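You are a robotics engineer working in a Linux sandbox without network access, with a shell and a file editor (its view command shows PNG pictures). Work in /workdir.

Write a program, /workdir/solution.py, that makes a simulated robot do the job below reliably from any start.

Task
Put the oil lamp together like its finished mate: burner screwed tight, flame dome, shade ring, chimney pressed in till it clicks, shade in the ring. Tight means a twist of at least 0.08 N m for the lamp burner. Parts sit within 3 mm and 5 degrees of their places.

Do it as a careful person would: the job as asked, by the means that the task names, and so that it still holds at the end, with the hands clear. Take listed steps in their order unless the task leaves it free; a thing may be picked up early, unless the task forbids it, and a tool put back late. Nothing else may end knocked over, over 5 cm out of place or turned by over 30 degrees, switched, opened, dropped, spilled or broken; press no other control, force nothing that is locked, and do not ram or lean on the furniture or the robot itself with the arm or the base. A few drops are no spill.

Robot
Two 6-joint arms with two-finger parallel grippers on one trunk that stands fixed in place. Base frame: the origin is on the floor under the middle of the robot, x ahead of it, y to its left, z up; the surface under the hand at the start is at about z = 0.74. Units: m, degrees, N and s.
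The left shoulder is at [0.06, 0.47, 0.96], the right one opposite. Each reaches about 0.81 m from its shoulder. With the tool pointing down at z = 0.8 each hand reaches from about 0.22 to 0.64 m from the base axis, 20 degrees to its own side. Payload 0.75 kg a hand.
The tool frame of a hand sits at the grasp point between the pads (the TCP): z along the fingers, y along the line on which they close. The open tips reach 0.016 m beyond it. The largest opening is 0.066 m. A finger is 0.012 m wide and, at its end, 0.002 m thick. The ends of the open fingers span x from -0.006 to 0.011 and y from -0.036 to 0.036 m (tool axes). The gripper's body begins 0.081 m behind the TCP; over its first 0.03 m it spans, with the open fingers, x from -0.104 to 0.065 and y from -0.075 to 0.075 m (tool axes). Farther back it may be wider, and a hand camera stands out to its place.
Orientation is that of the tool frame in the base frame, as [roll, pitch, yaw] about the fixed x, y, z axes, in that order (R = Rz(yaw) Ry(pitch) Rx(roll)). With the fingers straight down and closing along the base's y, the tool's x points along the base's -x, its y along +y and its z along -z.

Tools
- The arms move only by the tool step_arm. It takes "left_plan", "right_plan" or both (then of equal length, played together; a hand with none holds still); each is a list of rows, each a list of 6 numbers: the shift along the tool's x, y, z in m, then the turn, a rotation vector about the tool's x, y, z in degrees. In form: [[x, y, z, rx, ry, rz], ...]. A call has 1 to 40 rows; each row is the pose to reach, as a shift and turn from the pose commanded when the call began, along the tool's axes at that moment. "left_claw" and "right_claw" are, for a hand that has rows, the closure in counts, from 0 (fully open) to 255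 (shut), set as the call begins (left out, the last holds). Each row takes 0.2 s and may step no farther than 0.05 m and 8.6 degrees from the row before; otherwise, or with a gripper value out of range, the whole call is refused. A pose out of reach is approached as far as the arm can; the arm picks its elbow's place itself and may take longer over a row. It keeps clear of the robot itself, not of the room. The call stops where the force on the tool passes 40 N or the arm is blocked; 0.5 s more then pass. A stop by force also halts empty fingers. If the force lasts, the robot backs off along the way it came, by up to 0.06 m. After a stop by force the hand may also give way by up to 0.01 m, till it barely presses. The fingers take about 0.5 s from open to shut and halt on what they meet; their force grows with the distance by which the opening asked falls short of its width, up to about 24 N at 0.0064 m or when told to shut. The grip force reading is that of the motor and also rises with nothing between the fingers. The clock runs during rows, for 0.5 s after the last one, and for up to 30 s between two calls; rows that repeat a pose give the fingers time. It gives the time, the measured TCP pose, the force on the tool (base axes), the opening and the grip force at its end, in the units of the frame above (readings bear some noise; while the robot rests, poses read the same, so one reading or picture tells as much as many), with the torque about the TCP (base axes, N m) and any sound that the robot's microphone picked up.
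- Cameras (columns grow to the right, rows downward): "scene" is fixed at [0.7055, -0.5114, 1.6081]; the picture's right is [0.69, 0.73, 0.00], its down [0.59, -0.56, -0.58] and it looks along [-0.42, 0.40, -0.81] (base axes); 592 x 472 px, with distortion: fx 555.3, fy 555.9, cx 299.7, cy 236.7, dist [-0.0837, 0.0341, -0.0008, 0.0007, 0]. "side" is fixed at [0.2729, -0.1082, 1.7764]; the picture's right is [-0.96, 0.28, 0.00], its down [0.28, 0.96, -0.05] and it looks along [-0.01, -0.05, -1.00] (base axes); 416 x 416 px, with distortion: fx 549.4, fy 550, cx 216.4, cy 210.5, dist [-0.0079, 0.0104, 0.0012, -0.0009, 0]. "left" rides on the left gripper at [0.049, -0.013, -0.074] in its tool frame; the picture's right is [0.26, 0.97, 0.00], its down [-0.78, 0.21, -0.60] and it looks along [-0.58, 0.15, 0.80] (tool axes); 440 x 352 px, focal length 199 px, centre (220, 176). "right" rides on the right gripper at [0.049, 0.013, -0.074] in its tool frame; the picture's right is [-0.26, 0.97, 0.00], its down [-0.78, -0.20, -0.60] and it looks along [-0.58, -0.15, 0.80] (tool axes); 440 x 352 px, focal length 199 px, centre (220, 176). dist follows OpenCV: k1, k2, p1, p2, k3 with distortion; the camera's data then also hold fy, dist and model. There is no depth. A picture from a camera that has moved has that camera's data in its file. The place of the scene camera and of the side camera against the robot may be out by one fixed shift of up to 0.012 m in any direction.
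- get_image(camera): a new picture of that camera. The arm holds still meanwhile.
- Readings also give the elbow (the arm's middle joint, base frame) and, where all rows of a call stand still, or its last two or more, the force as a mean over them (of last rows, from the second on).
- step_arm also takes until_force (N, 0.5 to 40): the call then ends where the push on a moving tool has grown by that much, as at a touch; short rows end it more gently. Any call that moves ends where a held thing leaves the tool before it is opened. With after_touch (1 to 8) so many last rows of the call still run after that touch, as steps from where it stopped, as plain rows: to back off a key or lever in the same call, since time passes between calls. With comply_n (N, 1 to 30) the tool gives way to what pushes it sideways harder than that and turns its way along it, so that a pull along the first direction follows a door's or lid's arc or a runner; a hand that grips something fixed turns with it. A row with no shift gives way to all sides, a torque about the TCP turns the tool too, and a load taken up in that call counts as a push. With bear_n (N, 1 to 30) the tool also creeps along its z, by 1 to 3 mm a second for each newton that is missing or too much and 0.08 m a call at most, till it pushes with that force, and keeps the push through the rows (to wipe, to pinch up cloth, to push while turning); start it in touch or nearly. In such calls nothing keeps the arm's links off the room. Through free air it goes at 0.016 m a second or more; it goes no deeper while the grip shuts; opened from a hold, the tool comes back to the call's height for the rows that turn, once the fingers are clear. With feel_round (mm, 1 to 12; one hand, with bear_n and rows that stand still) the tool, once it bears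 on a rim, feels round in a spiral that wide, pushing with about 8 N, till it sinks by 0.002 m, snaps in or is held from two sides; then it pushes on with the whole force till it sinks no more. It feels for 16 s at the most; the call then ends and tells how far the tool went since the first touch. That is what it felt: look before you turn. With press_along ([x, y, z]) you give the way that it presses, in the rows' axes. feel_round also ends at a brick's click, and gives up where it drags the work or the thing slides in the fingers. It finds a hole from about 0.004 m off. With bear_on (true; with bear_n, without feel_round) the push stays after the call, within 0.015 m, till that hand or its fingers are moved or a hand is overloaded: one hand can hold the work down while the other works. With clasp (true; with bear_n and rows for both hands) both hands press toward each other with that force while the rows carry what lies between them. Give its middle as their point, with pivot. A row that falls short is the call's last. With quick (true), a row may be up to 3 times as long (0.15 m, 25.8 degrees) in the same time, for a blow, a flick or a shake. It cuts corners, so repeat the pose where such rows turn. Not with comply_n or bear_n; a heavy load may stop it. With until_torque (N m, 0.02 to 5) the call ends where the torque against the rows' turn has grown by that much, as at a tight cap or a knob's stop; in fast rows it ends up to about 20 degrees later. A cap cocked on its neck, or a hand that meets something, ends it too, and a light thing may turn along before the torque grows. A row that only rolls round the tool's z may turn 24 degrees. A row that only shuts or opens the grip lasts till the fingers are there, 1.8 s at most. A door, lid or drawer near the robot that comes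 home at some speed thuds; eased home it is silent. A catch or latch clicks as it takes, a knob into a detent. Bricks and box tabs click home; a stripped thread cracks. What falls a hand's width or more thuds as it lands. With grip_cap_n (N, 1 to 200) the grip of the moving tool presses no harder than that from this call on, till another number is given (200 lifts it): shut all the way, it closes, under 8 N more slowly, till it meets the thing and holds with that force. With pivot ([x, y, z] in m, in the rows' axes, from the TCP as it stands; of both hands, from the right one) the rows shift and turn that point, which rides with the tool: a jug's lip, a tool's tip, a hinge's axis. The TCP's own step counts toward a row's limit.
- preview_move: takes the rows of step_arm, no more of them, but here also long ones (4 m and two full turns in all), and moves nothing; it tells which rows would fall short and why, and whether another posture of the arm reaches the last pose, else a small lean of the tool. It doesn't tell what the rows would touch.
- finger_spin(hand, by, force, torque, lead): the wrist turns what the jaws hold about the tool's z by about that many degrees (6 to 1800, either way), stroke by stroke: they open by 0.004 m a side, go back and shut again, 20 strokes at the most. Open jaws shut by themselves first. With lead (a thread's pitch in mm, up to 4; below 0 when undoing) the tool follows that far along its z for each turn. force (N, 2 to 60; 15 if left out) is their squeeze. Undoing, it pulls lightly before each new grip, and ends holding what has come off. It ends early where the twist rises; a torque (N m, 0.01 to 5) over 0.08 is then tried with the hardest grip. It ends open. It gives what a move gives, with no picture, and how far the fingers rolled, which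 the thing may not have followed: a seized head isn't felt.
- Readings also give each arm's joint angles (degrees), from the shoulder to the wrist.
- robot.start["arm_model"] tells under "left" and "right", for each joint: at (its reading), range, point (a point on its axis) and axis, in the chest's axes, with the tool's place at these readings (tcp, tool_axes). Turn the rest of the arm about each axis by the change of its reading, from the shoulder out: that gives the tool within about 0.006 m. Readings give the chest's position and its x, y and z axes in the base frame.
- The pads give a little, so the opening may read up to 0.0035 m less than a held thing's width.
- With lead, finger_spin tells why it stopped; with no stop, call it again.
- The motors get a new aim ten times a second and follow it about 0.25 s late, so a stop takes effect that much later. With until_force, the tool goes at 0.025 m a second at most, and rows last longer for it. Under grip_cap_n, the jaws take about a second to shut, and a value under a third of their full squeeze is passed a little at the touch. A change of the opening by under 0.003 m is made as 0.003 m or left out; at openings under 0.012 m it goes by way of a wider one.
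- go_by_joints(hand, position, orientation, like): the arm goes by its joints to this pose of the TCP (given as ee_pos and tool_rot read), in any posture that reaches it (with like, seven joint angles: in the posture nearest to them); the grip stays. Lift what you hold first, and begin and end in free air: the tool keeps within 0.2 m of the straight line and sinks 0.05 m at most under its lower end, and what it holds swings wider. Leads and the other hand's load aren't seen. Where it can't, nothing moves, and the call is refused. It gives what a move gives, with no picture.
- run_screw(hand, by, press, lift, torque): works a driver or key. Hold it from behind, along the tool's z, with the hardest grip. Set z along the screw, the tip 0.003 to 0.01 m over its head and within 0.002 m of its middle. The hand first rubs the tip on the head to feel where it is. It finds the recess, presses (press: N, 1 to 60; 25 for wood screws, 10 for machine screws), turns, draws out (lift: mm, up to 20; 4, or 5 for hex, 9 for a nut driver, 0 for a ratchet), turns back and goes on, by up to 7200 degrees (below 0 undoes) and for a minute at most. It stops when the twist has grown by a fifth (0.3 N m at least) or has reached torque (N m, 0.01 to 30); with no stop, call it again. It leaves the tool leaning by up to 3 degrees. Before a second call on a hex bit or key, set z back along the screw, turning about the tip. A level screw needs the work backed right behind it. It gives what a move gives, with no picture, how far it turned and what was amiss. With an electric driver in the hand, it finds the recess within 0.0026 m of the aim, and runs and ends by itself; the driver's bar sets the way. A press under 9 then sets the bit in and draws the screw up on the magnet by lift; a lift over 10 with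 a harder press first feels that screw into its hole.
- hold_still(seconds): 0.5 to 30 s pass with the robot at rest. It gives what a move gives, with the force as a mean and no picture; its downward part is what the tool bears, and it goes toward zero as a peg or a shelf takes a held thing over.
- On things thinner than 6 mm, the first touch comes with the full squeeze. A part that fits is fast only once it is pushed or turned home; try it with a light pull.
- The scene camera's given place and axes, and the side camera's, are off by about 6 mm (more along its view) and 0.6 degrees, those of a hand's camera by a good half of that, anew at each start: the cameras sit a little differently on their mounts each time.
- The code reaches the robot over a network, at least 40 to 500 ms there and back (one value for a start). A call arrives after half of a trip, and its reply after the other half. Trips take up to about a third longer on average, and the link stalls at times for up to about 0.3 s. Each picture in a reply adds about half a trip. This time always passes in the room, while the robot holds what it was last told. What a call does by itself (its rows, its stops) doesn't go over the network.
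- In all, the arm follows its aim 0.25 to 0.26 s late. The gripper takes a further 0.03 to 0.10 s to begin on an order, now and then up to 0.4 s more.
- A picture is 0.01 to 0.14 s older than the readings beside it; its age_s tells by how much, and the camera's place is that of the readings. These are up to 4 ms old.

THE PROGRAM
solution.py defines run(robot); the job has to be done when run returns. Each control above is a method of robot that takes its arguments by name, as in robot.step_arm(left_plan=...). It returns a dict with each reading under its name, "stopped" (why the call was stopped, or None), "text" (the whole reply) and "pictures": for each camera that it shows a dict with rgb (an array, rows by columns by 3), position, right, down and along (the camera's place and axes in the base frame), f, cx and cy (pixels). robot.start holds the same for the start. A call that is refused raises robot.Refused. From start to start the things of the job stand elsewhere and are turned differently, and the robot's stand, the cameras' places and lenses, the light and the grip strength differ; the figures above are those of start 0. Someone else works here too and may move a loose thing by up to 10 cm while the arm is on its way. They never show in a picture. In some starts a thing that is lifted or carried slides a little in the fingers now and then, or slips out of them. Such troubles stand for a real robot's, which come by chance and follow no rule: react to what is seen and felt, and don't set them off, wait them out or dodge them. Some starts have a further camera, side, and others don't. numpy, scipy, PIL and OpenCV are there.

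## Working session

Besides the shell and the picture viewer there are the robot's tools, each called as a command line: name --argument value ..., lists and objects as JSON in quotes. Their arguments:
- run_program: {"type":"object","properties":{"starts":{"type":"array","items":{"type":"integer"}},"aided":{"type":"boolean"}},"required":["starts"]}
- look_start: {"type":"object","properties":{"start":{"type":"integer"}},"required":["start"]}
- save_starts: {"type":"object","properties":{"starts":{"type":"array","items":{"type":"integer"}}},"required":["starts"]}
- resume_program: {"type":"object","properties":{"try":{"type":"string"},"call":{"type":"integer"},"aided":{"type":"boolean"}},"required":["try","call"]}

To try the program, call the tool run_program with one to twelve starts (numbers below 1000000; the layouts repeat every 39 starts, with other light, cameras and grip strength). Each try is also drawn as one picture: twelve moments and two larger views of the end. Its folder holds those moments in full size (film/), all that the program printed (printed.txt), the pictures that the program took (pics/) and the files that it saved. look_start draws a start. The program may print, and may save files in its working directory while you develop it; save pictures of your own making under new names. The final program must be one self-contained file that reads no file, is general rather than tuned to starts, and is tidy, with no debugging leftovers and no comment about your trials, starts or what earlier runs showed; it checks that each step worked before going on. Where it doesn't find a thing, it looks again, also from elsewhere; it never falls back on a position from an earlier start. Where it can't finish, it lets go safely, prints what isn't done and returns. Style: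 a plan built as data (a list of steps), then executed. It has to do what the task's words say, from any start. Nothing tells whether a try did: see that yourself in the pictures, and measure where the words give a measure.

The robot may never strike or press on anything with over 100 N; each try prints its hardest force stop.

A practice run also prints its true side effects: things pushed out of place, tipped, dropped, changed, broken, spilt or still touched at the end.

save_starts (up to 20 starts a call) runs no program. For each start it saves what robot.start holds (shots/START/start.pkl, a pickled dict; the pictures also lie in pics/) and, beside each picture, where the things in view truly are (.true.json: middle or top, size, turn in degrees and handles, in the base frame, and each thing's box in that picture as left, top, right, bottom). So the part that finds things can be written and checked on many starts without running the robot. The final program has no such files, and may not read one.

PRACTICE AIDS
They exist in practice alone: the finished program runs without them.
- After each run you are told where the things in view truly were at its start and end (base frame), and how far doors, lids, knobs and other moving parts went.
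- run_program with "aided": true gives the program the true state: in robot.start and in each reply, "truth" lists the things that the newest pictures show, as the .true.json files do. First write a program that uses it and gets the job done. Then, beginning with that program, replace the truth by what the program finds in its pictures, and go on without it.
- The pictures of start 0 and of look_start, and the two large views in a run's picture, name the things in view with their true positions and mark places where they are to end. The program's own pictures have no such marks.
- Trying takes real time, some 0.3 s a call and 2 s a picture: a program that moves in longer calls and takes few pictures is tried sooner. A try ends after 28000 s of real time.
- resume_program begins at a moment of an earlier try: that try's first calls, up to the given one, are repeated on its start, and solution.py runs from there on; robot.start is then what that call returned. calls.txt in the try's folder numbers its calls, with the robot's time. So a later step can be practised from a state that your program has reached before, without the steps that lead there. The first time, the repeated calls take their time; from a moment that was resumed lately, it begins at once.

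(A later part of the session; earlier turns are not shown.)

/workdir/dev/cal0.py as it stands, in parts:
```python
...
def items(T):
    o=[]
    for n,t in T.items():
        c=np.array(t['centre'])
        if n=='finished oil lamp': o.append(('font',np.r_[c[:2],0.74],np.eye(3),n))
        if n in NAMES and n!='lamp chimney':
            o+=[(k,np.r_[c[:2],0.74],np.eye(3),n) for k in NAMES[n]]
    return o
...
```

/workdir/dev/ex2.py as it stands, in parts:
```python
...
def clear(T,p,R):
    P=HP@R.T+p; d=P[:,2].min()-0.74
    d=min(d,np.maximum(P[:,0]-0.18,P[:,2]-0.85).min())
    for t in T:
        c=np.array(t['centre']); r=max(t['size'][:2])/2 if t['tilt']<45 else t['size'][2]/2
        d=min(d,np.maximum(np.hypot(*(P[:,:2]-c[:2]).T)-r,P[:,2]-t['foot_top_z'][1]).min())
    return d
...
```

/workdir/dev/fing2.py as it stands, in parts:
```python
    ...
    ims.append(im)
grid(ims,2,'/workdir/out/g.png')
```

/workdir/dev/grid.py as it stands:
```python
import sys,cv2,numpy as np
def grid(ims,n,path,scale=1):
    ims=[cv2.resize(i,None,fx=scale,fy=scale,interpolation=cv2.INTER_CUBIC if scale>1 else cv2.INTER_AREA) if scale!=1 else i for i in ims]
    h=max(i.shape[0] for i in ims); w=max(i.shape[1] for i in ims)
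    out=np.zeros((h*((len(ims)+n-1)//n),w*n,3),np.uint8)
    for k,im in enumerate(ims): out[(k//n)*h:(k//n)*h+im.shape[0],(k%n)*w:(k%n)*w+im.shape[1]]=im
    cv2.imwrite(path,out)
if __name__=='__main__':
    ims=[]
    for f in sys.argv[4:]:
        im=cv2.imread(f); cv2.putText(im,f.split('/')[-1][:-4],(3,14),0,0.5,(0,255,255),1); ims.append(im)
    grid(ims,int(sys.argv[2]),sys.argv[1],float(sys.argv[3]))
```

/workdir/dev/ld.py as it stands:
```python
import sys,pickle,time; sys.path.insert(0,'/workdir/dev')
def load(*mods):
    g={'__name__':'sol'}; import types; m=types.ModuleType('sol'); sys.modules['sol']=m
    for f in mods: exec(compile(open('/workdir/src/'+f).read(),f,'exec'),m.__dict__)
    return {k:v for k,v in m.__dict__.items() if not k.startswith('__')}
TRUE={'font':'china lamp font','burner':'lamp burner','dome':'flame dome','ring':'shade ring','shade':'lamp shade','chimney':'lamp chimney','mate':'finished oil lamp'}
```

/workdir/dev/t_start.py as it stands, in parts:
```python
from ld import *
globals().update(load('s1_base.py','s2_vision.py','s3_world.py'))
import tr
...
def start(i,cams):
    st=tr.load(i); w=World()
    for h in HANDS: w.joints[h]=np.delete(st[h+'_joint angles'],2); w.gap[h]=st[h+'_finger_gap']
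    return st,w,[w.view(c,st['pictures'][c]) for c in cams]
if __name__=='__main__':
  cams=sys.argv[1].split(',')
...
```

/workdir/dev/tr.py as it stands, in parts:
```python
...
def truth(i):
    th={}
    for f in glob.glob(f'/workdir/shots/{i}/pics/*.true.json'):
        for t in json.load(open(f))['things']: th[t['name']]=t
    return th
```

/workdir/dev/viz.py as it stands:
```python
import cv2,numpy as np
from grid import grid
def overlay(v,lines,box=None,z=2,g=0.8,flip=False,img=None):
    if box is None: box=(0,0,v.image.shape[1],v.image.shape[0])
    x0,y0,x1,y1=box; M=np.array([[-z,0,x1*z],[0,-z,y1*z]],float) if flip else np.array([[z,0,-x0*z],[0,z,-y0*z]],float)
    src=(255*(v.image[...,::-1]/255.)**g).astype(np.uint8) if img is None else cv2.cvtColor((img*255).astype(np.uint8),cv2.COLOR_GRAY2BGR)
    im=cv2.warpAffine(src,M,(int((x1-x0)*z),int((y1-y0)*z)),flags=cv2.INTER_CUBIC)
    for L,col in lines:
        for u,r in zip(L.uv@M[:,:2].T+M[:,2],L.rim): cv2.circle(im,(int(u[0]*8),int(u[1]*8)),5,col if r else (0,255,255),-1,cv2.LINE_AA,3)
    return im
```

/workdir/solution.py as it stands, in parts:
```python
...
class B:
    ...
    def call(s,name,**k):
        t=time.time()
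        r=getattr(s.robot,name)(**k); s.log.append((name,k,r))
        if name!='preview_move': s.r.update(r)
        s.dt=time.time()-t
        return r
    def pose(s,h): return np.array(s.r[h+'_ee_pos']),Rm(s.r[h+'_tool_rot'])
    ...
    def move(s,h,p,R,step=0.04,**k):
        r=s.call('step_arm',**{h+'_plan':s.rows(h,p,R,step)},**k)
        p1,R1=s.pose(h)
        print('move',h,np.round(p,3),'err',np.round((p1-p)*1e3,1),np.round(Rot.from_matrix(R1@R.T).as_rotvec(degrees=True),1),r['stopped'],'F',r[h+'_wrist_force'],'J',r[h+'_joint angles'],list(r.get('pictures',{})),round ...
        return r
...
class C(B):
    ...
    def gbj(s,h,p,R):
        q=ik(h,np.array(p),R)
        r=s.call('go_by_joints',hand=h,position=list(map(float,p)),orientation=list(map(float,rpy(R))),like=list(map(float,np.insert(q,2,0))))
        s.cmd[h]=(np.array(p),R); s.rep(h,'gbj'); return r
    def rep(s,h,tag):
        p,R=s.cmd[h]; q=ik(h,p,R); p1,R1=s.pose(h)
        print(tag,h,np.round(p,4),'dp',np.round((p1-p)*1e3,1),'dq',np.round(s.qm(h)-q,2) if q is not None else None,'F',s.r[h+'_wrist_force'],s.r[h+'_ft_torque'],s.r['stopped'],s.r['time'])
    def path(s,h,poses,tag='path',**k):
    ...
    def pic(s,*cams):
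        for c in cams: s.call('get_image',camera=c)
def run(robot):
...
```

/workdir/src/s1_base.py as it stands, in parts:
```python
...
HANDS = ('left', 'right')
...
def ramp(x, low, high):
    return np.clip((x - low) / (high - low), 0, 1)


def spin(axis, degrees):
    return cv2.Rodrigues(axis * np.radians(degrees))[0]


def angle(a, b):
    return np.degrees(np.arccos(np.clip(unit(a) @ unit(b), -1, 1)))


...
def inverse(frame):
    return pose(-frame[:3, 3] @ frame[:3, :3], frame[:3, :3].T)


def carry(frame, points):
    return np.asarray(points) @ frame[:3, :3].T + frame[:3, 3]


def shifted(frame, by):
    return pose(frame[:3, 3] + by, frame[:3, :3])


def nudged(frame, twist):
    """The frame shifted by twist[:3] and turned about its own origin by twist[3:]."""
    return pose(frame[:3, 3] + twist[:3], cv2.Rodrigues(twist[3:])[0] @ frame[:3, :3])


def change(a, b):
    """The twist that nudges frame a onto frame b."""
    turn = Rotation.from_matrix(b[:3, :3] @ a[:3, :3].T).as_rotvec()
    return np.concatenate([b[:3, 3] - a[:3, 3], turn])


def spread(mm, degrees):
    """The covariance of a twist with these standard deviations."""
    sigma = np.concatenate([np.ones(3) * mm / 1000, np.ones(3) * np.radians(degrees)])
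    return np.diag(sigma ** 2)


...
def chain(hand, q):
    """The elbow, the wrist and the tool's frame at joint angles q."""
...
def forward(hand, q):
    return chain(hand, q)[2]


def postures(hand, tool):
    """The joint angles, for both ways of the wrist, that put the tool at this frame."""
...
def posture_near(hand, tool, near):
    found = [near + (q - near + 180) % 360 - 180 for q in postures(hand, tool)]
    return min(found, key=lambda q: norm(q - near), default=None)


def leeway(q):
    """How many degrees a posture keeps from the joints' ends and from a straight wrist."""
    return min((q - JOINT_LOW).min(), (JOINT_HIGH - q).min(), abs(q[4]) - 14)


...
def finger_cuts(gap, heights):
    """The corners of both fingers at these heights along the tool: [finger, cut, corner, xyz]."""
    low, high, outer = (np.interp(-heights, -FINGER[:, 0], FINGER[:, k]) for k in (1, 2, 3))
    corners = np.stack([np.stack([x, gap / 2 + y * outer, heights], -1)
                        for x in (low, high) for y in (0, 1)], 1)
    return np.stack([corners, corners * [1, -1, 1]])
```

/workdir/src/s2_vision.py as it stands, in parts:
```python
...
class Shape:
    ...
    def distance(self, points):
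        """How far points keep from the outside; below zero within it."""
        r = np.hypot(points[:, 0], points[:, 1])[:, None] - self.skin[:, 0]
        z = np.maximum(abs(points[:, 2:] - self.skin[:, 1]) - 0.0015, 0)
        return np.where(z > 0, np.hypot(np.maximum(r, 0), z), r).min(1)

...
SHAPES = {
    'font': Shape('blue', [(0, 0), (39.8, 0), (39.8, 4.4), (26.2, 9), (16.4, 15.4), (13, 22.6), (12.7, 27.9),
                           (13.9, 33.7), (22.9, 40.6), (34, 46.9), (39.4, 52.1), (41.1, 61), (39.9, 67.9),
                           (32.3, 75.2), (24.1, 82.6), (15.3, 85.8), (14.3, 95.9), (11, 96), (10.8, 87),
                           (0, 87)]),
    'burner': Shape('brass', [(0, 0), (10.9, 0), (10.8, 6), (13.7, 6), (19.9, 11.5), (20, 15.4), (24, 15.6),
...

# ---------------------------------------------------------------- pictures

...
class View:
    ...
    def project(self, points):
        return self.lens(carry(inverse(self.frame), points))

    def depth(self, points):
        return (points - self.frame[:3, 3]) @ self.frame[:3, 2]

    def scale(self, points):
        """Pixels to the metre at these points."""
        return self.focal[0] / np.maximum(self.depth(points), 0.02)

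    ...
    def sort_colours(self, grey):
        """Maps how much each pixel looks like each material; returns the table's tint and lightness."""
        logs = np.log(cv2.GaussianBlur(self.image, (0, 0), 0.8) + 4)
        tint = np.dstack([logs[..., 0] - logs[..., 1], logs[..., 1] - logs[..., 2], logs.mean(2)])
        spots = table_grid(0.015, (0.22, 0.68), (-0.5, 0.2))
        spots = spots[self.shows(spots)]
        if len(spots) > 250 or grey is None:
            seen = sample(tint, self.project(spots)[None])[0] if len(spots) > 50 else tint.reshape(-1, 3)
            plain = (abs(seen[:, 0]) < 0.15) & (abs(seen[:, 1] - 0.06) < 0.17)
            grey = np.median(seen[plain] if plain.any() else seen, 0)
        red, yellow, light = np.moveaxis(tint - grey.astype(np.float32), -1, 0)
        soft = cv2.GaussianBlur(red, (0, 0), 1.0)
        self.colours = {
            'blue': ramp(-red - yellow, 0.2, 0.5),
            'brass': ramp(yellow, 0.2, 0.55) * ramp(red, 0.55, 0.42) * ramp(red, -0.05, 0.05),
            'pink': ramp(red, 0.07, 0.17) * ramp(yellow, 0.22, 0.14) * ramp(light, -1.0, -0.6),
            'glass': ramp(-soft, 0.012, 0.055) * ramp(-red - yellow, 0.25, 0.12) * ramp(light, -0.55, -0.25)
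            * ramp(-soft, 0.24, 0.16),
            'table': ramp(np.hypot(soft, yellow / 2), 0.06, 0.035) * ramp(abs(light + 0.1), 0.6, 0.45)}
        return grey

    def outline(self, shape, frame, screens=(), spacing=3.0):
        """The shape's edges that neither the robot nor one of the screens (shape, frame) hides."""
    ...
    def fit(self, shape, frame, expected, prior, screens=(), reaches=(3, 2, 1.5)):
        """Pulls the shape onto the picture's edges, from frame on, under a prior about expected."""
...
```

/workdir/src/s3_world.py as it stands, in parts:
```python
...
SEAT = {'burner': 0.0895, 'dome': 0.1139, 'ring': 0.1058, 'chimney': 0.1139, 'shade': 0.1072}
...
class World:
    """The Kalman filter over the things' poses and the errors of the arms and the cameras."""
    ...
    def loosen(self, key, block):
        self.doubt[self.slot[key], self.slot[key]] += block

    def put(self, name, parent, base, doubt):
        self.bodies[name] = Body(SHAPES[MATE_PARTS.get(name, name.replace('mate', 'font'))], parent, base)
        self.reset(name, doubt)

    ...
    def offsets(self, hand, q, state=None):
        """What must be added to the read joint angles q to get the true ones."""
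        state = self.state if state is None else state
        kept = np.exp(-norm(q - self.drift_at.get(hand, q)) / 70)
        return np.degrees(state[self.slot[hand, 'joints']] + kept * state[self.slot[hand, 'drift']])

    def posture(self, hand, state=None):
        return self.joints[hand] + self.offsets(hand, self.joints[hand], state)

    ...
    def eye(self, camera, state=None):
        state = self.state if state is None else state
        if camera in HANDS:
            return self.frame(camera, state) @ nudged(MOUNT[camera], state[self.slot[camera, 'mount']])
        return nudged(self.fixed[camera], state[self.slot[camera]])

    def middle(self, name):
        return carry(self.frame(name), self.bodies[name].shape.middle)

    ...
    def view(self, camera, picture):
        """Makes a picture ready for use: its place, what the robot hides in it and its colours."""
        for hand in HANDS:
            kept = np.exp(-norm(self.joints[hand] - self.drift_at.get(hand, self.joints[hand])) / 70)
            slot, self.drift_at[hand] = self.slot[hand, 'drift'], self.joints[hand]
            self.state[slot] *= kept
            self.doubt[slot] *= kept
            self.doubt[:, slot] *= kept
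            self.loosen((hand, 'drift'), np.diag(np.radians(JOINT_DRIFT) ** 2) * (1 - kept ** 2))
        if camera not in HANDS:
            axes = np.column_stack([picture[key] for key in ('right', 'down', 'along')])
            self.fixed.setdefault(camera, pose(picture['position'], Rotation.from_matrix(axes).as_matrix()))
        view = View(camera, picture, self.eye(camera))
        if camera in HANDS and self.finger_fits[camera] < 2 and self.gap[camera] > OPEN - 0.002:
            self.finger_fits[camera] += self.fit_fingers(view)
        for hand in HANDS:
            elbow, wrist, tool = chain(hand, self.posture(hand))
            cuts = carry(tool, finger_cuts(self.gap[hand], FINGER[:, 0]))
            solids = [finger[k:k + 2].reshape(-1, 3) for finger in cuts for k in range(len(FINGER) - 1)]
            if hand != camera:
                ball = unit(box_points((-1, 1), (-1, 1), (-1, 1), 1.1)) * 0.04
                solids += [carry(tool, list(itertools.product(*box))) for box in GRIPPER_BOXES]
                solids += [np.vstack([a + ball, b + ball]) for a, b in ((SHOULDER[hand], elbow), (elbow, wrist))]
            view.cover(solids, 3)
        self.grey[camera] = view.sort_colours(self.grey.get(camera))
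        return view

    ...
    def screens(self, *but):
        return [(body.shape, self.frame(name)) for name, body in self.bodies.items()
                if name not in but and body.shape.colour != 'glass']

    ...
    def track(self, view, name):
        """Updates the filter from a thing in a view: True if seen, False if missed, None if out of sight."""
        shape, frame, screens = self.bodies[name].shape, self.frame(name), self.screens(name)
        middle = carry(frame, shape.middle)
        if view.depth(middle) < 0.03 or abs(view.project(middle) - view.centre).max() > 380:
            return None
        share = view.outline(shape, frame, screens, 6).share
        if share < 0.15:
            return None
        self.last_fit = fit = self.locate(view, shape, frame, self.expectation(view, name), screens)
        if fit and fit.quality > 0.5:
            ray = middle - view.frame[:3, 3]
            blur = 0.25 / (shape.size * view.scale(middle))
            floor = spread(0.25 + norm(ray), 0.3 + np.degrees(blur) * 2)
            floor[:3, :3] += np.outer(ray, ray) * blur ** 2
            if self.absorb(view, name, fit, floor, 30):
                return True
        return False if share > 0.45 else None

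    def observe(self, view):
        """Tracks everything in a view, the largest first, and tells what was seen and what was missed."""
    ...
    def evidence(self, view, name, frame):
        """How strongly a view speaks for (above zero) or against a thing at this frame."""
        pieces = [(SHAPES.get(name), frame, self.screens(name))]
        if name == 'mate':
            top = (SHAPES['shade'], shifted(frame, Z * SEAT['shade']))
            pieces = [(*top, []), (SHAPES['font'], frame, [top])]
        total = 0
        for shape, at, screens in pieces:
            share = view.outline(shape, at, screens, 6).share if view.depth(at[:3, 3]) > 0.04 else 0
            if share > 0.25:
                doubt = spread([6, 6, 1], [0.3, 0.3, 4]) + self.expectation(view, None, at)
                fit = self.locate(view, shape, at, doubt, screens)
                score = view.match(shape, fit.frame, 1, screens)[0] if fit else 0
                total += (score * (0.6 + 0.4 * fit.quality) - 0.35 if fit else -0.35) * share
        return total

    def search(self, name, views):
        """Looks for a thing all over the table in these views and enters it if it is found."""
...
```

```bash
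cd /workdir; sed -i "s/'blue': ramp(-red - yellow, 0.2, 0.5)/'blue': ramp(-red - yellow, 0.14, 0.38)/" src/s2_vision.py
python3 - <<'E'
s=open('/workdir/src/s3_world.py').read()
s=s.replace("""                total += (score * (0.6 + 0.4 * fit.quality) - 0.35 if fit else -0.35) * share
""","""                support = (score * (0.6 + 0.4 * fit.quality) if fit else 0) - 0.3
                total += support * share * (1 if support > 0 else 3 if name == 'mate' else 1.5)
""")
open('/workdir/src/s3_world.py','w').write(s)
E
cat > src/s4_arm.py <<'E'

# ---------------------------------------------------------------- moving

PARKED = np.array([0.0, -42, 132, 0, 85, 0])
ROBOT_FRONT, ROBOT_TOP = 0.175, 0.845


class Trouble(Exception):
    """A step did not go as it should; it may be tried again."""


class Arms:
    """Moves the arms to true poses, making up for the joints' friction, and takes the pictures."""

    def __init__(self, robot):
        self.robot, self.world = robot, World()
        self.cameras = [camera for camera in ('scene', 'side') if camera in robot.start['pictures']]
        self.read(robot.start)
        self.command = dict(self.world.joints)
        self.in_step = dict.fromkeys(HANDS, False)
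        self.learnt = {hand: np.zeros((2, 6)) for hand in HANDS}
        self.lag = {hand: np.zeros(6) for hand in HANDS}

    def read(self, reply):
        self.reply = reply
        for hand in HANDS:
            q = np.delete(reply[f'{hand}_joint angles'], 2)
            axes = Rotation.from_euler('xyz', reply[f'{hand}_tool_rot'], degrees=True).as_matrix()
            fine = posture_near(hand, pose(reply[f'{hand}_ee_pos'], axes), q)
            self.world.joints[hand] = q if fine is None or abs(fine - q).max() > 0.3 else (q + fine) / 2
            self.world.gap[hand] = reply[f'{hand}_finger_gap']

    def call(self, control, **arguments):
        try:
            self.read(getattr(self.robot, control)(**arguments))
        except self.robot.Refused as refusal:
            raise Trouble(f'{control} was refused: {refusal}') from refusal
        return self.reply

    def picture(self, camera):
        return self.world.view(camera, self.robot.get_image(camera=camera)['pictures'][camera])

    def held(self, hand):
        return next((name for name, body in self.world.bodies.items() if body.parent == hand), None)

    # The joints stop short of their command, by more where they lift the arm.

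    def lags(self, hand, q):
        """Reading less command for each joint, after it has gone down (row 0) or up (row 1) in angle."""
        out = norm(np.mean([chain(hand, q)[1], forward(hand, q)[:3, 3]], 0)[:2] - SHOULDER[hand][:2])
        usual = [[0.15, 4.0 * out, 0.9, 0.2, 0.22, 0.2], [-0.15, 0.28, 0.12, -0.2, -0.22, -0.2]]
        return usual + self.learnt[hand]

    def resume(self, hand):
        """Takes the command to be where the arm has got to, after the robot has changed it."""
        self.lag[hand] = self.lags(hand, self.world.joints[hand]).mean(0)
        self.command[hand] = self.world.joints[hand] - self.lag[hand]
        self.in_step[hand] = False

    def send(self, hand, commands, **options):
        """Plays commanded postures as rows; returns why the robot stopped, if it did."""
        frames = [forward(hand, self.command[hand])]
        for q in commands:
            twist = change(frames[-1], forward(hand, q))
            count = int(max(norm(twist[:3]) / 0.045, np.degrees(norm(twist[3:])) / 8)) + 1
            frames += [nudged(frames[-1], twist * k / count) for k in range(1, count + 1)]
        for first in range(0, len(frames) - 1, 40):
            rows = [change(np.eye(4), inverse(frames[first]) @ frame) for frame in frames[first + 1:first + 41]]
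            plan = [[*map(float, row[:3]), *map(float, np.degrees(row[3:]))] for row in rows]
            reply = self.call('step_arm', **{f'{hand}_plan': plan}, **options)
            if reply['stopped'] or 'out of reach' in reply['text']:
                self.resume(hand)
                return reply['stopped'] or 'out of reach'
        self.command[hand] = commands[-1]
        return None

    def follow(self, hand, path, **options):
        """Goes through true postures, each joint commanded ahead by its lag."""
        commands, last = [], self.world.joints[hand]
        moved = np.zeros(6, int)
        for q in path:
            q = q - self.world.offsets(hand, q - self.world.offsets(hand, q))
            going = abs(q - last) > 0.06
            moved = np.where(going, np.sign(q - last), moved).astype(int)
            self.lag[hand] = np.where(moved, self.lags(hand, q)[(moved + 1) // 2, range(6)], self.lag[hand])
            last = np.where(going, q, last)
            commands.append(np.where(moved, last - self.lag[hand], self.command[hand]))
        self.miss = None
        stop = self.send(hand, commands, **options)
        if not stop:
            self.miss = moved, self.world.joints[hand] - last
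        return stop

    def learn(self, hand):
        """Corrects the lags by what the last free move missed."""
        moved, miss = self.miss
        for joint in np.flatnonzero(moved):
            self.learnt[hand][(moved[joint] + 1) // 2, joint] += 0.3 * np.clip(miss[joint], -0.8, 0.8)

    def line(self, hand, goal, step=0.01):
        """The true postures along a straight line from where the tool is."""
        start, path = self.world.frame(hand), [self.world.posture(hand)]
        twist = change(start, goal)
        count = int(max(norm(twist[:3]) / step, np.degrees(norm(twist[3:])) / 6)) + 1
        for k in range(1, count + 1):
            q = posture_near(hand, nudged(start, twist * k / count), path[-1])
            if q is None or leeway(q) < -6:
                raise Trouble('a straight move leaves the reach of the arm')
            path.append(q)
        return path[1:]

    def slide(self, hand, goal, step=0.015):
        """Moves the tool straight to a true frame through free air."""
        stop = self.follow(hand, self.line(hand, goal, step))
        if stop:
            raise Trouble(f'the {hand} arm was stopped: {stop}')
        self.learn(hand)

    def settle(self, hand, goal, point, within=0.0007, height=0.002, tries=7):
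        """Brings a point of the tool within so much of its place in the goal, sideways and in height."""
        for _ in range(tries):
            off = carry(goal, point) - carry(self.world.frame(hand), point)
            turned = np.degrees(norm(change(self.world.frame(hand), goal)[3:]))
            if norm(off[:2]) < within and abs(off[2]) < height and turned < 1.2:
                return True
            if norm(off) > 0.004 or turned > 1.2:
                self.slide(hand, goal)
            else:
                self.trim(hand, goal, point, off * [1, 1, abs(off[2]) > 0.6 * height])
        return False

    def trim(self, hand, goal, point, off):
        """Takes out a small error with as few joints as will do, for each one adds some play."""
        q, now = self.world.posture(hand), self.world.frame(hand)
        slopes = np.array([change(now @ pose(point), forward(hand, q + e * 0.01) @ pose(point)) * 100
                           for e in np.eye(6)]).T
        weights = np.array([1, 1, 0.4, 0.04, 0.04, 0.02])
        slopes, wanted = slopes * weights[:, None], np.concatenate([off, change(now, goal)[3:]]) * weights
        options = []
        for count in (1, 2, 3):
            for joints in map(list, itertools.combinations(range(5), count)):
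                steps = np.zeros(6)
                steps[joints] = np.linalg.lstsq(slopes[:, joints], wanted, rcond=None)[0]
                play = sum(norm(slopes[:, j]) ** 2 * (0.3 if j in (1, 2) else 0.14) ** 2 for j in joints)
                options.append((norm(slopes @ steps - wanted) ** 2 + 0.5 * play + 1e-7 * norm(steps) ** 2, steps))
        stop = self.follow(hand, [q + min(options, key=lambda option: option[0])[1]])
        if stop:
            raise Trouble(f'the {hand} arm was stopped: {stop}')
        self.learn(hand)

    def jump(self, hand, q):
        """Goes by the joints to a read posture, which also puts the command in step."""
        goal = forward(hand, q)
        turned = Rotation.from_matrix(goal[:3, :3]).as_euler('xyz', degrees=True)
        reply = self.call('go_by_joints', hand=hand, position=goal[:3, 3].tolist(), orientation=turned.tolist(),
                          like=np.insert(q, 2, 0).tolist())
        if reply['stopped']:
            self.resume(hand)
            raise Trouble(f"the {hand} arm was stopped: {reply['stopped']}")
        self.command[hand], self.lag[hand], self.in_step[hand] = q, self.world.joints[hand] - q, True

    def grip(self, hand, gap, force=200):
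        counts = int(np.clip(round(255 * (1 - gap / OPEN)), 0, 255))
        self.send(hand, [self.command[hand]] * 3, **{f'{hand}_claw': counts, 'grip_cap_n': force})

    # Keeping clear of things.

    def obstacles(self, *but):
        return [(body.shape, inverse(self.world.frame(name))) for name, body in self.world.bodies.items()
                if name not in but and body.parent not in HANDS]

    @staticmethod
    def clearance(points, obstacles, floor=TABLE):
        least = min(points[:, 2].min() - floor, np.maximum(*(points[:, ::2] - [ROBOT_FRONT, ROBOT_TOP]).T).min())
        for shape, back in obstacles:
            local = carry(back, points)
            local = local[norm(local - shape.middle, axis=1) < shape.size + max(min(least, 0.06), 0)]
            if len(local):
                least = min(least, shape.distance(local).min())
        return min(least, 0.06)

    def room(self, hand, q, obstacles, gap, load=()):
        """The least distance of the gripper, what it holds and the forearm from things, in a true posture."""
        elbow, wrist, tool = chain(hand, q)
        fingers = finger_cuts(gap, np.linspace(0.016, -0.075, 11)).reshape(-1, 3)
        points = carry(tool, np.vstack([GRIPPER, fingers, *load]))
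        return min(self.clearance(points, obstacles), self.clearance(np.linspace(elbow, wrist, 8), obstacles) - 0.0)

    def load(self, hand):
        name = self.held(hand)
        return [carry(self.world.within(name, hand), self.world.bodies[name].shape.points())] if name else []

    def travel(self, hand, goal):
        """Goes to a true posture, lifting the arm from the shoulder as far as is needed to pass over things."""
        start, obstacles, load = self.world.posture(hand), self.obstacles(), self.load(hand)

        def room(q):
            return self.room(hand, q, obstacles, self.world.gap[hand], load)

        def between(a, b):
            return list(np.linspace(a, b, int(max(abs(b - a) / [3, 3, 3, 7, 6, 7])) + 2)[1:])

        flips, ends = start[4] * goal[4] < 0, [room(start), room(goal)]
        options = []
        for lifts in sorted(itertools.product((0, 6, 12, 20, 30, 45, 60), repeat=2), key=sum):
            a, b = (q - np.eye(6)[1] * min(lift, q[1] - JOINT_LOW[1]) for q, lift in zip((start, goal), lifts))
            legs = between(start, a), between(a, b), between(b, goal)
            near = not flips and norm(forward(hand, a)[:2, 3] - forward(hand, b)[:2, 3]) < 0.05
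            wanted = min(0.03, 0.7 * min(ends)) if near else 0.055 if flips else 0.035
            spare = min(min(map(room, legs[1] + [a])) - wanted,
                        *(min(map(room, leg)) - min(0.015, 0.6 * end, end) for leg, end in zip(legs[::2], ends)))
            options.append((spare, legs))
            if spare >= 0:
                break
        spare, legs = max(options, key=lambda option: option[0])
        if spare < -0.012:
            raise Trouble('there is no clear way for the arm')
        if flips or not self.in_step[hand]:
            stop = self.follow(hand, legs[0]) if norm(legs[0][-1] - start) > 1 else None
            if not stop:
                self.jump(hand, legs[1][-1] - self.world.offsets(hand, legs[1][-1]))
                stop = self.follow(hand, legs[2]) if norm(legs[1][-1] - goal) > 1 else None
        else:
            path = [q for leg, a in zip(legs, (start, legs[0][-1], legs[1][-1])) if norm(leg[-1] - a) > 0.01
                    for q in leg]
            stop = self.follow(hand, path) if path else None
        if stop:
            raise Trouble(f'the {hand} arm was stopped: {stop}')

    def park(self, hand):
        if norm(self.world.posture(hand) - PARKED) > 12:
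            self.travel(hand, PARKED)

    def reachable(self, hand, frames, obstacles, gap):
        """The cost and the first posture of the best way through these tool frames, or None."""
        best = None
        for first in postures(hand, frames[0]):
            path = [first]
            for frame in frames[1:]:
                q = posture_near(hand, frame, path[-1])
                if q is None or abs(q - path[-1]).max() > 45:
                    break
                path.append(q)
            free = min(map(leeway, path))
            if len(path) < len(frames) or free < 0 or first[4] * path[-1][4] < 0:
                continue
            room = min(self.room(hand, q, obstacles, gap) for q in path) if obstacles is not None else 1
            cost = 0.002 * abs(first - self.world.posture(hand)).max() + 0.004 * abs(first[3])
            cost += ramp(free, 18, 0) ** 2
            if room > 0.004:
                cost += 2 * ramp(room, 0.025, 0.004) ** 2
                best = min(best or (np.inf,), (cost, first), key=lambda option: option[0])
        return best

E
cat > dev/harness.py <<'E'

# ======== development harness
import pickle, builtins, time as _time, copy as _copy, traceback, base64, zlib
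np.set_printoptions(linewidth=220, suppress=True, precision=2)
_LOG = open('log.txt', 'w')
def note(*a): builtins.print(*a, file=_LOG, flush=True)
def print(*a): builtins.print(*a); note('PRINT', *a)
_TRUE={'china lamp font':'font','lamp burner':'burner','flame dome':'dome','shade ring':'ring','lamp shade':'shade','lamp chimney':'chimney','finished oil lamp':'mate'}
def _snap(w):
    d = {k: _copy.deepcopy(v) for k, v in w.__dict__.items() if k not in ('bodies', 'options', 'last_fit')}
    d['bodies'] = {n: (b.parent, b.base.copy()) for n, b in w.bodies.items()}
    return d
def _restore(w, d):
    for n, (p, b) in d['bodies'].items(): w.put(n, p, b, np.eye(6))
    w.__dict__.update({k: v for k, v in d.items() if k != 'bodies'})
class _Proxy:
    def __init__(s, robot):
        s.robot, s.start, s.Refused, s.n, s.looks, s.calls, s.truth = robot, robot.start, robot.Refused, _RESUME_AT, [], [], {}
        s.seen(robot.start)
    def seen(s, r):
        s.fresh = {_TRUE[t['name']]: t for t in r.get('truth', []) if t['name'] in _TRUE}; s.truth.update(s.fresh)
    def __getattr__(s, name):
        def f(**k):
            try: r = getattr(s.robot, name)(**k)
            except s.Refused as e: note('REFUSED', name, e); raise
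            s.n += 1; s.seen(r)
            s.calls.append((s.n, name, k, {a: b for a, b in r.items() if a != 'pictures'}))
            if name == 'get_image': s.pic = (s.n, k['camera'], {a: b for a, b in r['pictures'][k['camera']].items() if a != 'rgb'})
            elif name != 'preview_move':
                h = k.get('hand') or ('left' if 'left_plan' in k else 'right'); extra = {a: b for a, b in k.items() if a not in ('left_plan', 'right_plan', 'position', 'orientation', 'like', 'hand')}
                note(f"#{s.n} {r['time']:.1f}s {name[:4]} {h[0]} n={len(k.get(h + '_plan', []))}", extra or '', (np.array(r[h + '_ee_pos']) * 1e3).round(1), 'gap', round(r[h + '_finger_gap'] * 1e3, 1), 'F', r[h + '_wrist_force'], r[h + '_ft_torque'], r['stopped'] or '', *[l for l in r['text'].split('\n') if any(x in l.lower() for x in ('sound', 'hear', 'click', 'thud', 'reach', 'crack'))])
            return r
        return f
_RESUME_AT, _STATE = 0, None
def _wrap(cls, name, before=None, after=None):
    old = getattr(cls, name)
    def new(self, *a, **k):
        if before: before(self, *a, **k)
        r = old(self, *a, **k)
        if after: after(self, r, *a, **k)
        return r
    setattr(cls, name, new)
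def _before_view(w, camera, picture):
    if hasattr(_P, 'pic') and 'pic' in _P.__dict__: _P.looks.append((*_P.pic, _snap(w), dict(_P.fresh)))
def _after_track(w, r, view, name):
    if r is not None:
        f = w.last_fit; _T.append(f"{name[:2] if ' ' not in name else 'ms'}{'' if r else '!'}:{f.quality:.2f}/{f.share:.1f}/{w.surprise if f.quality > 0.5 else -1:.0f}" if f else name[:2] + ':none')
def _after_observe(w, r, view):
    o = []
    for n, t in _P.fresh.items():
        if n in w.bodies and r.get(n) and n != 'mate': o.append(f"{n[:2]}{((w.middle(n) - t['centre']) * 1e3).round(1)}" + (f"t{angle(w.frame(n)[:3, 2], Z):.1f}/{t['tilt']}" if w.bodies[n].parent else ''))
    note(f'#{_P.n} look {view.camera}', *_T, '| err', *o); _T.clear()
def _after_search(w, r, name, views): note('search', name, [v.camera for v in views], r, np.round(sorted([e for e, f in w.options])[::-1][:3], 2), w.middle(name).round(3).tolist() if r else ''); _T.clear()
def _after_settle(a, r, hand, goal, point, *x, **k): note('  settle', r, (carry(a.world.frame(hand), point) - carry(goal, point)) * 1e3, np.degrees(change(goal, a.world.frame(hand))[3:]), 'q', a.world.posture(hand).round(0))
_T = []
_wrap(World, 'view', _before_view); _wrap(World, 'track', None, _after_track); _wrap(World, 'observe', None, _after_observe); _wrap(World, 'search', None, _after_search)
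_wrap(World, 'fit_fingers', None, lambda w, r, v: note('fingers', v.camera, r, w.state[w.slot[v.camera, 'mount']][:3] * 1e3))
_wrap(Arms, 'settle', None, _after_settle)
def mark(job, label):
    note('MARK', label, _P.n)
    d = dict(world=_snap(job.world), arms={k: _copy.deepcopy(v) for k, v in job.arms.__dict__.items() if k not in ('robot', 'world', 'reply')}, job={k: _copy.deepcopy(v) for k, v in job.__dict__.items() if k not in ('arms', 'world', 'views', 'view')})
    pickle.dump(d, open(f'mark_{_P.n}.pkl', 'wb'))
def resumed(robot):
    d = pickle.loads(zlib.decompress(base64.b64decode(_STATE))); robot.start.setdefault('pictures', {})
    job = Job(robot); _restore(job.world, d['world']); job.arms.__dict__.update(d['arms']); job.__dict__.update(d['job']); return job
_run = run
def run(robot):
    global _P
    _P = _Proxy(robot); t = _time.time()
    try: (globals().get('experiment') or _run)(_P)
    except Exception: note(traceback.format_exc()); builtins.print(traceback.format_exc()[-900:])
    finally:
        pickle.dump((_P.looks, _P.calls), open('looks.pkl', 'wb')); note('real', round(_time.time() - t), 'cpu', round(_time.process_time()))
E
cat > dev/mk.py <<'E'
"""mk.py [final] | [exp.py] [run call]"""
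import sys,glob,base64,zlib
s=''.join(open(f).read() for f in sorted(glob.glob('/workdir/src/s*.py')))
a=sys.argv[1:]
if a[:1]!=['final']:
    s+=open('/workdir/dev/harness.py').read()
    if a and a[0].endswith('.py'): s+=open('/workdir/dev/'+a.pop(0)).read()
    if a: s+=f"\n_RESUME_AT={a[1]}\n_STATE={base64.b64encode(zlib.compress(open(f'/workdir/runs/{a[0]}/mark_{a[1]}.pkl','rb').read()))!r}\n"
compile(s,'solution.py','exec'); open('/workdir/solution.py','w').write(s)
E
cat > src/s5_job.py <<'E'

# ---------------------------------------------------------------- the job

@dataclass(frozen=True)
class Hold:
    """How a part is taken: where the fingertips go on its axis, and how the tool may lean against it."""
    height: float
    width: float
    leans: tuple
    force: float = 200


HOLDS = {
    'burner': Hold(0.0185, 0.041, (0,)),
    'dome': Hold(0.012, 0.0248, (20, 10, 30, 0, 40)),
    'ring': Hold(0.002, 0.0503, (20, 10, 30, 0, 40)),
    'chimney': Hold(0.085, 0.026, (0, 10, 20, 30)),
    'shade': Hold(0.0605, 0.05, (20, 30, 10, 40, 0)),
}


def grasp(hold, lean, turn):
    """The tool's frame in the frame of the part that it takes."""
    axes = spin(Z, turn) @ spin(Y, 180 - lean)
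    height = hold.height + 0.003 * abs(np.sin(np.radians(lean)))
    return pose(Z * height - axes @ FINGERTIP, axes)


class Job:
    def __init__(self, robot):
        self.arms = Arms(robot)
        self.world = self.arms.world

    def look(self, camera):
        for hand in HANDS:
            if self.arms.held(hand):
                self.world.loosen(self.arms.held(hand), spread(0.3, 0.5))
        self.view = self.arms.picture(camera)
        return self.world.observe(self.view)

    def survey(self):
        arms, world = self.arms, self.world
        for hand in HANDS:
            arms.picture(hand)
            arms.jump(hand, PARKED)
        views = [arms.picture(camera) for camera in arms.cameras]
        for name in ('mate', 'shade', 'font', 'ring', 'burner', 'dome', 'chimney'):
            world.search(name, views)

    def choose(self, name):
        world, hold, options = self.world, HOLDS[name], []
        part, seat = world.frame(name), world.frame('font') @ pose(Z * SEAT[name])
        obstacles = self.arms.obstacles(name)
        for hand, (rank, lean) in itertools.product(HANDS, enumerate(hold.leans)):
            place = self.placing(hand, name, seat, inverse(grasp(hold, lean, 0)), 0.03)
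            for turn in range(0, 360, 15) if place else ():
                tool = part @ grasp(hold, lean, turn)
                way = self.arms.reachable(hand, [shifted(tool, Z * 0.07), shifted(tool, Z * 0.02)], obstacles, OPEN)
                if way:
                    options.append((way[0] + place[0] + 0.2 * rank + 0.001 * abs(way[1][5]), hand, lean, turn, way[1]))
        return min(options, key=lambda option: option[0])[1:]

    def placing(self, hand, name, seat, in_hand, rise):
        options, obstacles = [], self.arms.obstacles(name, 'font', 'burner')
        for turn in range(0, 360, 15):
            tool = seat @ pose(axes=spin(Z, turn)) @ inverse(in_hand)
            way = self.arms.reachable(hand, [shifted(tool, Z * rise), tool], obstacles, OPEN)
            if way:
                options.append((way[0] + 0.003 * abs(way[1][5]), turn, way[1]))
        return min(options, key=lambda option: option[0], default=None)

    def pick(self, name):
        arms, world, hold = self.arms, self.world, HOLDS[name]
        hand, lean, turn, q = self.choose(name)
        local = grasp(hold, lean, turn)
        arms.travel(hand, q)
        self.look(hand)
        above = SHAPES[name].height - hold.height + 0.008
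        for rise, within in ((above, 0.0015), (0, 0.001)):
            for _ in range(3):
                arms.settle(hand, shifted(world.frame(name) @ local, Z * rise), FINGERTIP, within, 0.003 if rise else 0.0012)
                self.look(hand)
                off = carry(world.frame(name) @ local, FINGERTIP) + Z * rise - carry(world.frame(hand), FINGERTIP)
                if norm(off[:2]) < within + 0.0005 and abs(off[2]) < (0.004 if rise else 0.0016):
                    break
        arms.grip(hand, 0, hold.force)
        held = world.within(name, hand)
        world.put(name, hand, shifted(held, -Y * carry(held, Z * hold.height)[1]), spread([1.5, 0.5, 1.5], [1.5, 3, 1.5]))
        self.look(hand)
        arms.slide(hand, shifted(world.frame(hand), Z * 0.04))
        self.look(hand)
        return hand

    def hover(self, hand, name, rise):
        arms, world = self.arms, self.world
        seat = world.frame('font') @ pose(Z * SEAT[name])
        _, turn, q = self.placing(hand, name, seat, world.within(name, hand), rise + 0.02)
        arms.travel(hand, q)
        self.look(hand)
        self.align(hand, name, rise)

    def target(self, hand, name, rise):
        """The tool's frame that puts the held part upright so far above its seat."""
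        world = self.world
        part, seat = world.frame(name), world.frame('font') @ pose(Z * (SEAT[name] + rise))
        righted = cv2.Rodrigues(np.cross(part[:3, 2], seat[:3, 2]))[0] @ part[:3, :3]
        return pose(seat[:3, 3], righted) @ inverse(world.within(name, hand))

    def align(self, hand, name, rise, within=0.0007):
        for _ in range(4):
            self.arms.settle(hand, self.target(hand, name, rise), self.world.within(name, hand)[:3, 3], within)
            self.look(hand)
            if norm(self.world.within(name, 'font')[:2, 3]) < within + 0.0003:
                return True
        return False


def run(robot):
    pass
E
cat > dev/e1.py <<'E'
def experiment(robot):
    job=Job(robot); job.survey(); mark(job,'survey')
    h=job.pick('burner'); mark(job,'picked'); note('in hand',job.world.within('burner',h)[:3,2:].T*[[1],[1e3]])
    job.hover(h,'burner',0.012); mark(job,'hover'); job.look('scene')
    r=robot.preview_move(**{h+'_plan':[[0,0,0,0,0,0],[0,0,-1.0,0,0,0]]}); note(r)
E
python3 dev/mk.py e1.py
```

```text
(no output)
```

run_program --starts '[0]' --aided true

```text
start 0: the program ran to its end; ended at 42 s after 32 calls; force stops 0; side effects: nl burner is still touched; picture: runs/010_start0/film.png
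truly, at the start (base frame, m): china lamp font middle [0.447, -0.204, 0.788], turned -74.0 degrees; flame dome middle [0.402, -0.116, 0.753], turned 82.0 degrees; shade ring middle [0.505, -0.012, 0.744], turned -53.0 degrees; lamp shade middle [0.465, -0.384, 0.774], turned -4.0 degrees; lamp burner middle [0.283, -0.115, 0.76], turned -24.0 degrees; lamp chimney middle [0.278, -0.407, 0.76], turned 40.0 degrees; cracked idler wheel middle [0.398, 0.245, 0.745], turned -90.0 degrees; new idler wheel middle [0.308, 0.25, 0.745], turned -90.0 degrees; green scrap tray middle [0.513, 0.225, 0.751], turned -90.0 degrees; finished oil lamp middle [0.698, -0.12, 0.851], turned -120.0 degrees; tent card middle [0.678, 0.0, 0.765], turned -90.0 degrees
truly, at the end (base frame, m): china lamp font middle [0.447, -0.204, 0.788], turned -74.0 degrees; flame dome middle [0.402, -0.116, 0.753], turned 82.0 degrees; shade ring middle [0.505, -0.012, 0.744], turned -53.0 degrees; lamp shade middle [0.465, -0.384, 0.774], turned -4.0 degrees; lamp burner middle [0.45, -0.207, 0.862], turned -39.0 degrees; lamp chimney middle [0.278, -0.407, 0.76], turned 40.0 degrees; finished oil lamp middle [0.698, -0.12, 0.851], turned -120.0 degrees; portable record player middle [0.428, 0.44, 0.796], turned -90.0 degrees; tent card middle [0.678, 0.0, 0.765], turned -90.0 degrees; turntable platter middle [0.368, 0.668, 0.76], turned -90.0 degrees; new idler wheel middle [0.308, 0.25, 0.745], turned -90.0 degrees; cracked idler wheel middle [0.398, 0.245, 0.745], turned -90.0 degrees
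```

```bash
cd /workdir; cut -c1-230 runs/010_start0/log.txt
```

```text
fingers left True [-0.78 -1.36  3.04]
#2 3.5s go_b l n=0  [ 221.2  469.3 1022.8] gap 66.0 F [4.3, -1.5, 3.8] [0.02, 0.23, 0.03] 
fingers right True [0.88 3.03 2.9 ]
#4 5.5s go_b r n=0  [ 220.9 -469.4 1022.5] gap 66.0 F [4.0, 0.9, 3.6] [0.02, 0.22, -0.03] 
search mate ['scene', 'side'] True [ 0.86 -1.31 -1.38] [0.705, -0.125, 0.788]
search shade ['scene', 'side'] True [ 1.35  1.35 -0.15] [0.473, -0.387, 0.775]
search font ['scene', 'side'] True [1.23 1.21 1.2 ] [0.452, -0.205, 0.788]
search ring ['scene', 'side'] True [0.93 0.93] [0.509, -0.012, 0.744]
search burner ['scene', 'side'] True [ 1.25  1.23 -0.01] [0.283, -0.113, 0.76]
search dome ['scene', 'side'] True [ 0.93  0.92 -0.19] [0.408, -0.116, 0.754]
search chimney ['scene', 'side'] True [0.95 0.94 0.38] [0.284, -0.407, 0.76]
MARK survey 6
#7 17.9s step r n=22  [ 284.4 -108.8  847.5] gap 66.0 F [-4.6, -6.9, 2.1] [-0.2, 0.18, -0.02] 
fingers right True [0.79 3.07 2.93]
#8 look right fo:1.00/0.4/0 bu:0.92/1.0/2 ri:0.94/1.0/3 | err fo[ 3.9 -1.3  0. ] ri[ 3.8 -0.9  0.5] bu[-0.7 -0.   0. ]
#9 19.8s step r n=3  [ 283.9 -111.7  805.1] gap 66.0 F [0.2, 0.0, 2.9] [-0.2, 0.16, -0.02] 
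#10 21.0s step r n=1  [ 280.2 -113.9  803.4] gap 66.0 F [-0.7, -1.6, 2.0] [0.17, -0.16, 0.05] 
#11 21.9s step r n=1  [ 281.1 -113.2  803.4] gap 66.0 F [-1.1, -1.6, 2.4] [-0.16, 0.2, -0.07] 
  settle True [-0.72 -0.81 -1.15] [-0.22  0.22  0.21] q [ 58.  28. 102.   0.  50.   3.]
#12 look right bu:0.90/1.0/1 ri:0.90/0.8/1 | err ri[ 3.8 -0.9  0.5] bu[-0.7 -0.1  0. ]
#13 23.5s step r n=2  [ 281.5 -111.1  776.7] gap 66.0 F [1.1, -0.2, 4.1] [-0.19, 0.19, -0.1] 
#14 24.6s step r n=1  [ 280.3 -114.8  774.6] gap 66.0 F [-0.6, -1.1, 2.9] [0.2, -0.11, -0.05] 
#15 25.6s step r n=1  [ 281.4 -112.9  774.1] gap 66.0 F [0.2, 0.8, 2.2] [-0.25, 0.07, 0.04] 
  settle True [-0.25 -0.19 -0.77] [-0.36 -0.13  0.35] q [ 58.  32. 103.  -0.  46.   4.]
#16 look right bu:0.79/1.0/2 ri:0.88/0.8/0 | err ri[ 3.6 -1.2  0.5] bu[-0.9 -0.4  0. ]
#17 27.5s step r n=3 {'right_claw': 255, 'grip_cap_n': 200} [ 281.7 -112.7  773.7] gap 46.0 F [-1.1, -2.6, 2.2] [0.31, -0.04, -0.06] 
#18 look right bu:0.84/0.8/1 ri:0.90/0.5/0 | err ri[ 3.4 -1.3  0.5] bu[-0.9 -0.4 -0.4]t0.6/0
#19 29.3s step r n=3  [ 282.3 -112.2  812.4] gap 46.0 F [0.9, 0.8, -6.6] [0.2, -0.13, -0.01] 
#20 look right fo:1.00/0.2/1 bu:0.86/0.8/0 ri:0.94/0.5/0 | err fo[ 3.6 -1.7  0. ] ri[ 3.4 -1.5  0.5] bu[-0.2 -0.2 -0.4]t0.5/0
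MARK picked 20
in hand [[ 0.01 -0.   -1.  ]
 [ 3.65 -0.17 33.89]]
#21 33.4s step r n=14  [ 452.5 -202.8  897.2] gap 46.0 F [-2.0, -1.2, 2.5] [-0.17, 0.22, 0.02] 
#22 look right sh:0.94/0.3/0 fo:1.00/0.7/0 bu:0.83/0.8/0 ms:0.70/0.4/28 ma:0.74/1.0/12 do:0.88/1.0/1 | err fo[ 0.7 -1.3 -0. ] do[ 1.4 -1.9  0.5] sh[ 0.8 -1.1  0.5] bu[-2.6  1.9 -1.9]t0.1/0
#23 35.1s step r n=2  [ 449.3 -205.3  875.2] gap 46.0 F [-0.2, 0.1, 3.3] [-0.13, 0.18, -0.01] 
#24 36.0s step r n=1  [ 448.5 -200.6  872. ] gap 46.0 F [-0.1, -0.3, 2.7] [-0.2, 0.16, 0.02] 
#25 37.1s step r n=1  [ 448.9 -203.9  877.5] gap 46.0 F [2.2, 1.1, -6.1] [0.21, -0.15, 0.0] 
#26 38.0s step r n=1  [ 450.4 -202.9  878.6] gap 46.0 F [1.0, 1.9, -3.4] [-0.2, 0.16, 0.03] 
#27 39.0s step r n=1  [ 450.8 -202.3  876.5] gap 46.0 F [-4.7, -3.0, 1.6] [-0.21, 0.14, 0.05] 
#28 39.9s step r n=1  [ 450.6 -202.4  876.3] gap 46.0 F [0.4, 0.0, 0.9] [0.08, -0.25, 0.02] 
#29 40.9s step r n=1  [ 449.8 -202.8  876.1] gap 46.0 F [-3.3, -2.5, 0.5] [0.09, -0.21, 0.02] 
  settle False [ 0.27  0.12 -0.46] [-0.   -0.08  0.09] q [34. 30. 83. -0. 68. -5.]
#30 look right sh:0.73/0.3/0 fo:0.96/0.7/1 bu:0.86/0.8/0 ma:0.89/1.0/4 do:0.88/1.0/0 | err fo[ 1.3 -1.5 -0. ] do[ 1.7 -2.2  0.5] sh[ 1.4 -1.5  0.5] bu[-1.7  1.6 -1.4]t0.2/0
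MARK hover 30
#31 look scene ms:0.87/1.0/0 ma:0.89/0.7/1 sh:0.98/1.0/1 fo:0.92/0.7/1 ri:0.95/0.6/1 ch:0.74/1.0/0 | err fo[ 1.2 -1.4 -0. ] ri[ 1.2 -1.5  0.5] sh[ 1.4 -1.4  0.5] ch[ 2.2 -1.4  0. ]
{'stopped': None, 'text': 'right hand would fall short: row 2 (row 2: joint 5 at its end (1 is at the shoulder); short by 0.742 m and 0.0 degrees; no clear posture reaches the last pose from here)', 'right hand would fall short': 
real 49 cpu 8
```

```bash
cd /workdir/dev; cat > rl.py <<'E'
"""rl.py run call[:name[:half_mm]] ...   replays looks offline and draws them"""
from ld import *
globals().update(load('s1_base.py','s2_vision.py','s3_world.py'))
from viz import *
import glob
np.set_printoptions(linewidth=200,suppress=True,precision=2)
def rundir(r): return glob.glob(f'/workdir/runs/{r}*')[0]
_C={}
def looks(run):
    if run not in _C: _C[run]=pickle.load(open(rundir(run)+'/looks.pkl','rb'))
    return _C[run]
def get(run,n):
    n_,cam,pic,d,truth=[l for l in looks(run)[0] if l[0]==n][0]; w=World()
    for k,(p,b) in d['bodies'].items(): w.put(k,p,b,np.eye(6))
    import copy; w.__dict__.update({k:copy.deepcopy(v) for k,v in d.items() if k!='bodies'})
    f=glob.glob(rundir(run)+f'/pics/*_{cam}.png'); f=min(f,key=lambda s:abs(int(s.split('/')[-1].split('_')[0])-n))
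    pic=dict(pic,rgb=cv2.imread(f)[...,::-1]); return w,w.view(cam,pic),truth
def draw(run,n,name=None,half=None,size=440,observe=True,lines=True,cls=None):
    w,v,truth=get(run,n)
    if observe: res=w.observe(v)
    else: res={}
    L=[(v.outline(b.shape,w.frame(k),w.screens(k),2),(0,0,255) if res.get(k) else (255,0,255)) for k,b in w.bodies.items() if v.depth(w.middle(k))>0.03 and lines]
    flip=v.camera in HANDS; img=None if cls is None else v.colours[cls]*(0.5+0.5*v.free)+0.2*(1-v.free)
    if name is None: im=overlay(v,L,None,size/v.image.shape[1],flip=flip,img=img)
    else:
        m=w.middle(name); u=v.project(m); r=(half/1000 if half else w.bodies[name].shape.size*1.5)*v.scale(m); im=overlay(v,L,np.r_[u-r,u+r],size/2/r,flip=flip,img=img)
    cv2.putText(im,f'{run} #{n}',(3,14),0,0.45,(255,255,0),1); return im
if __name__=='__main__':
    run=sys.argv[1]; ims=[]; size=440; cols=3
    for a in sys.argv[2:]:
        if a[0]=='s': size=int(a[1:]); continue
        if a[0]=='c': cols=int(a[1:]); continue
        if a[0]=='r': run=a[1:]; continue
        raw=a.endswith('-'); pre=a.endswith('<'); cls=a.split('=')[1] if '=' in a else None; a=a.split('=')[0].rstrip('-<').split(':')
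        ims.append(draw(run,int(a[0]),a[1] if len(a)>1 else None,float(a[2]) if len(a)>2 else None,size,not pre,not raw,cls))
    grid(ims,min(cols,len(ims)),'/workdir/out/g.png')
E
python3 rl.py 010 12:burner 16:burner 20:burner 30:burner:50 30:font 30
```

```text
(no output)
```

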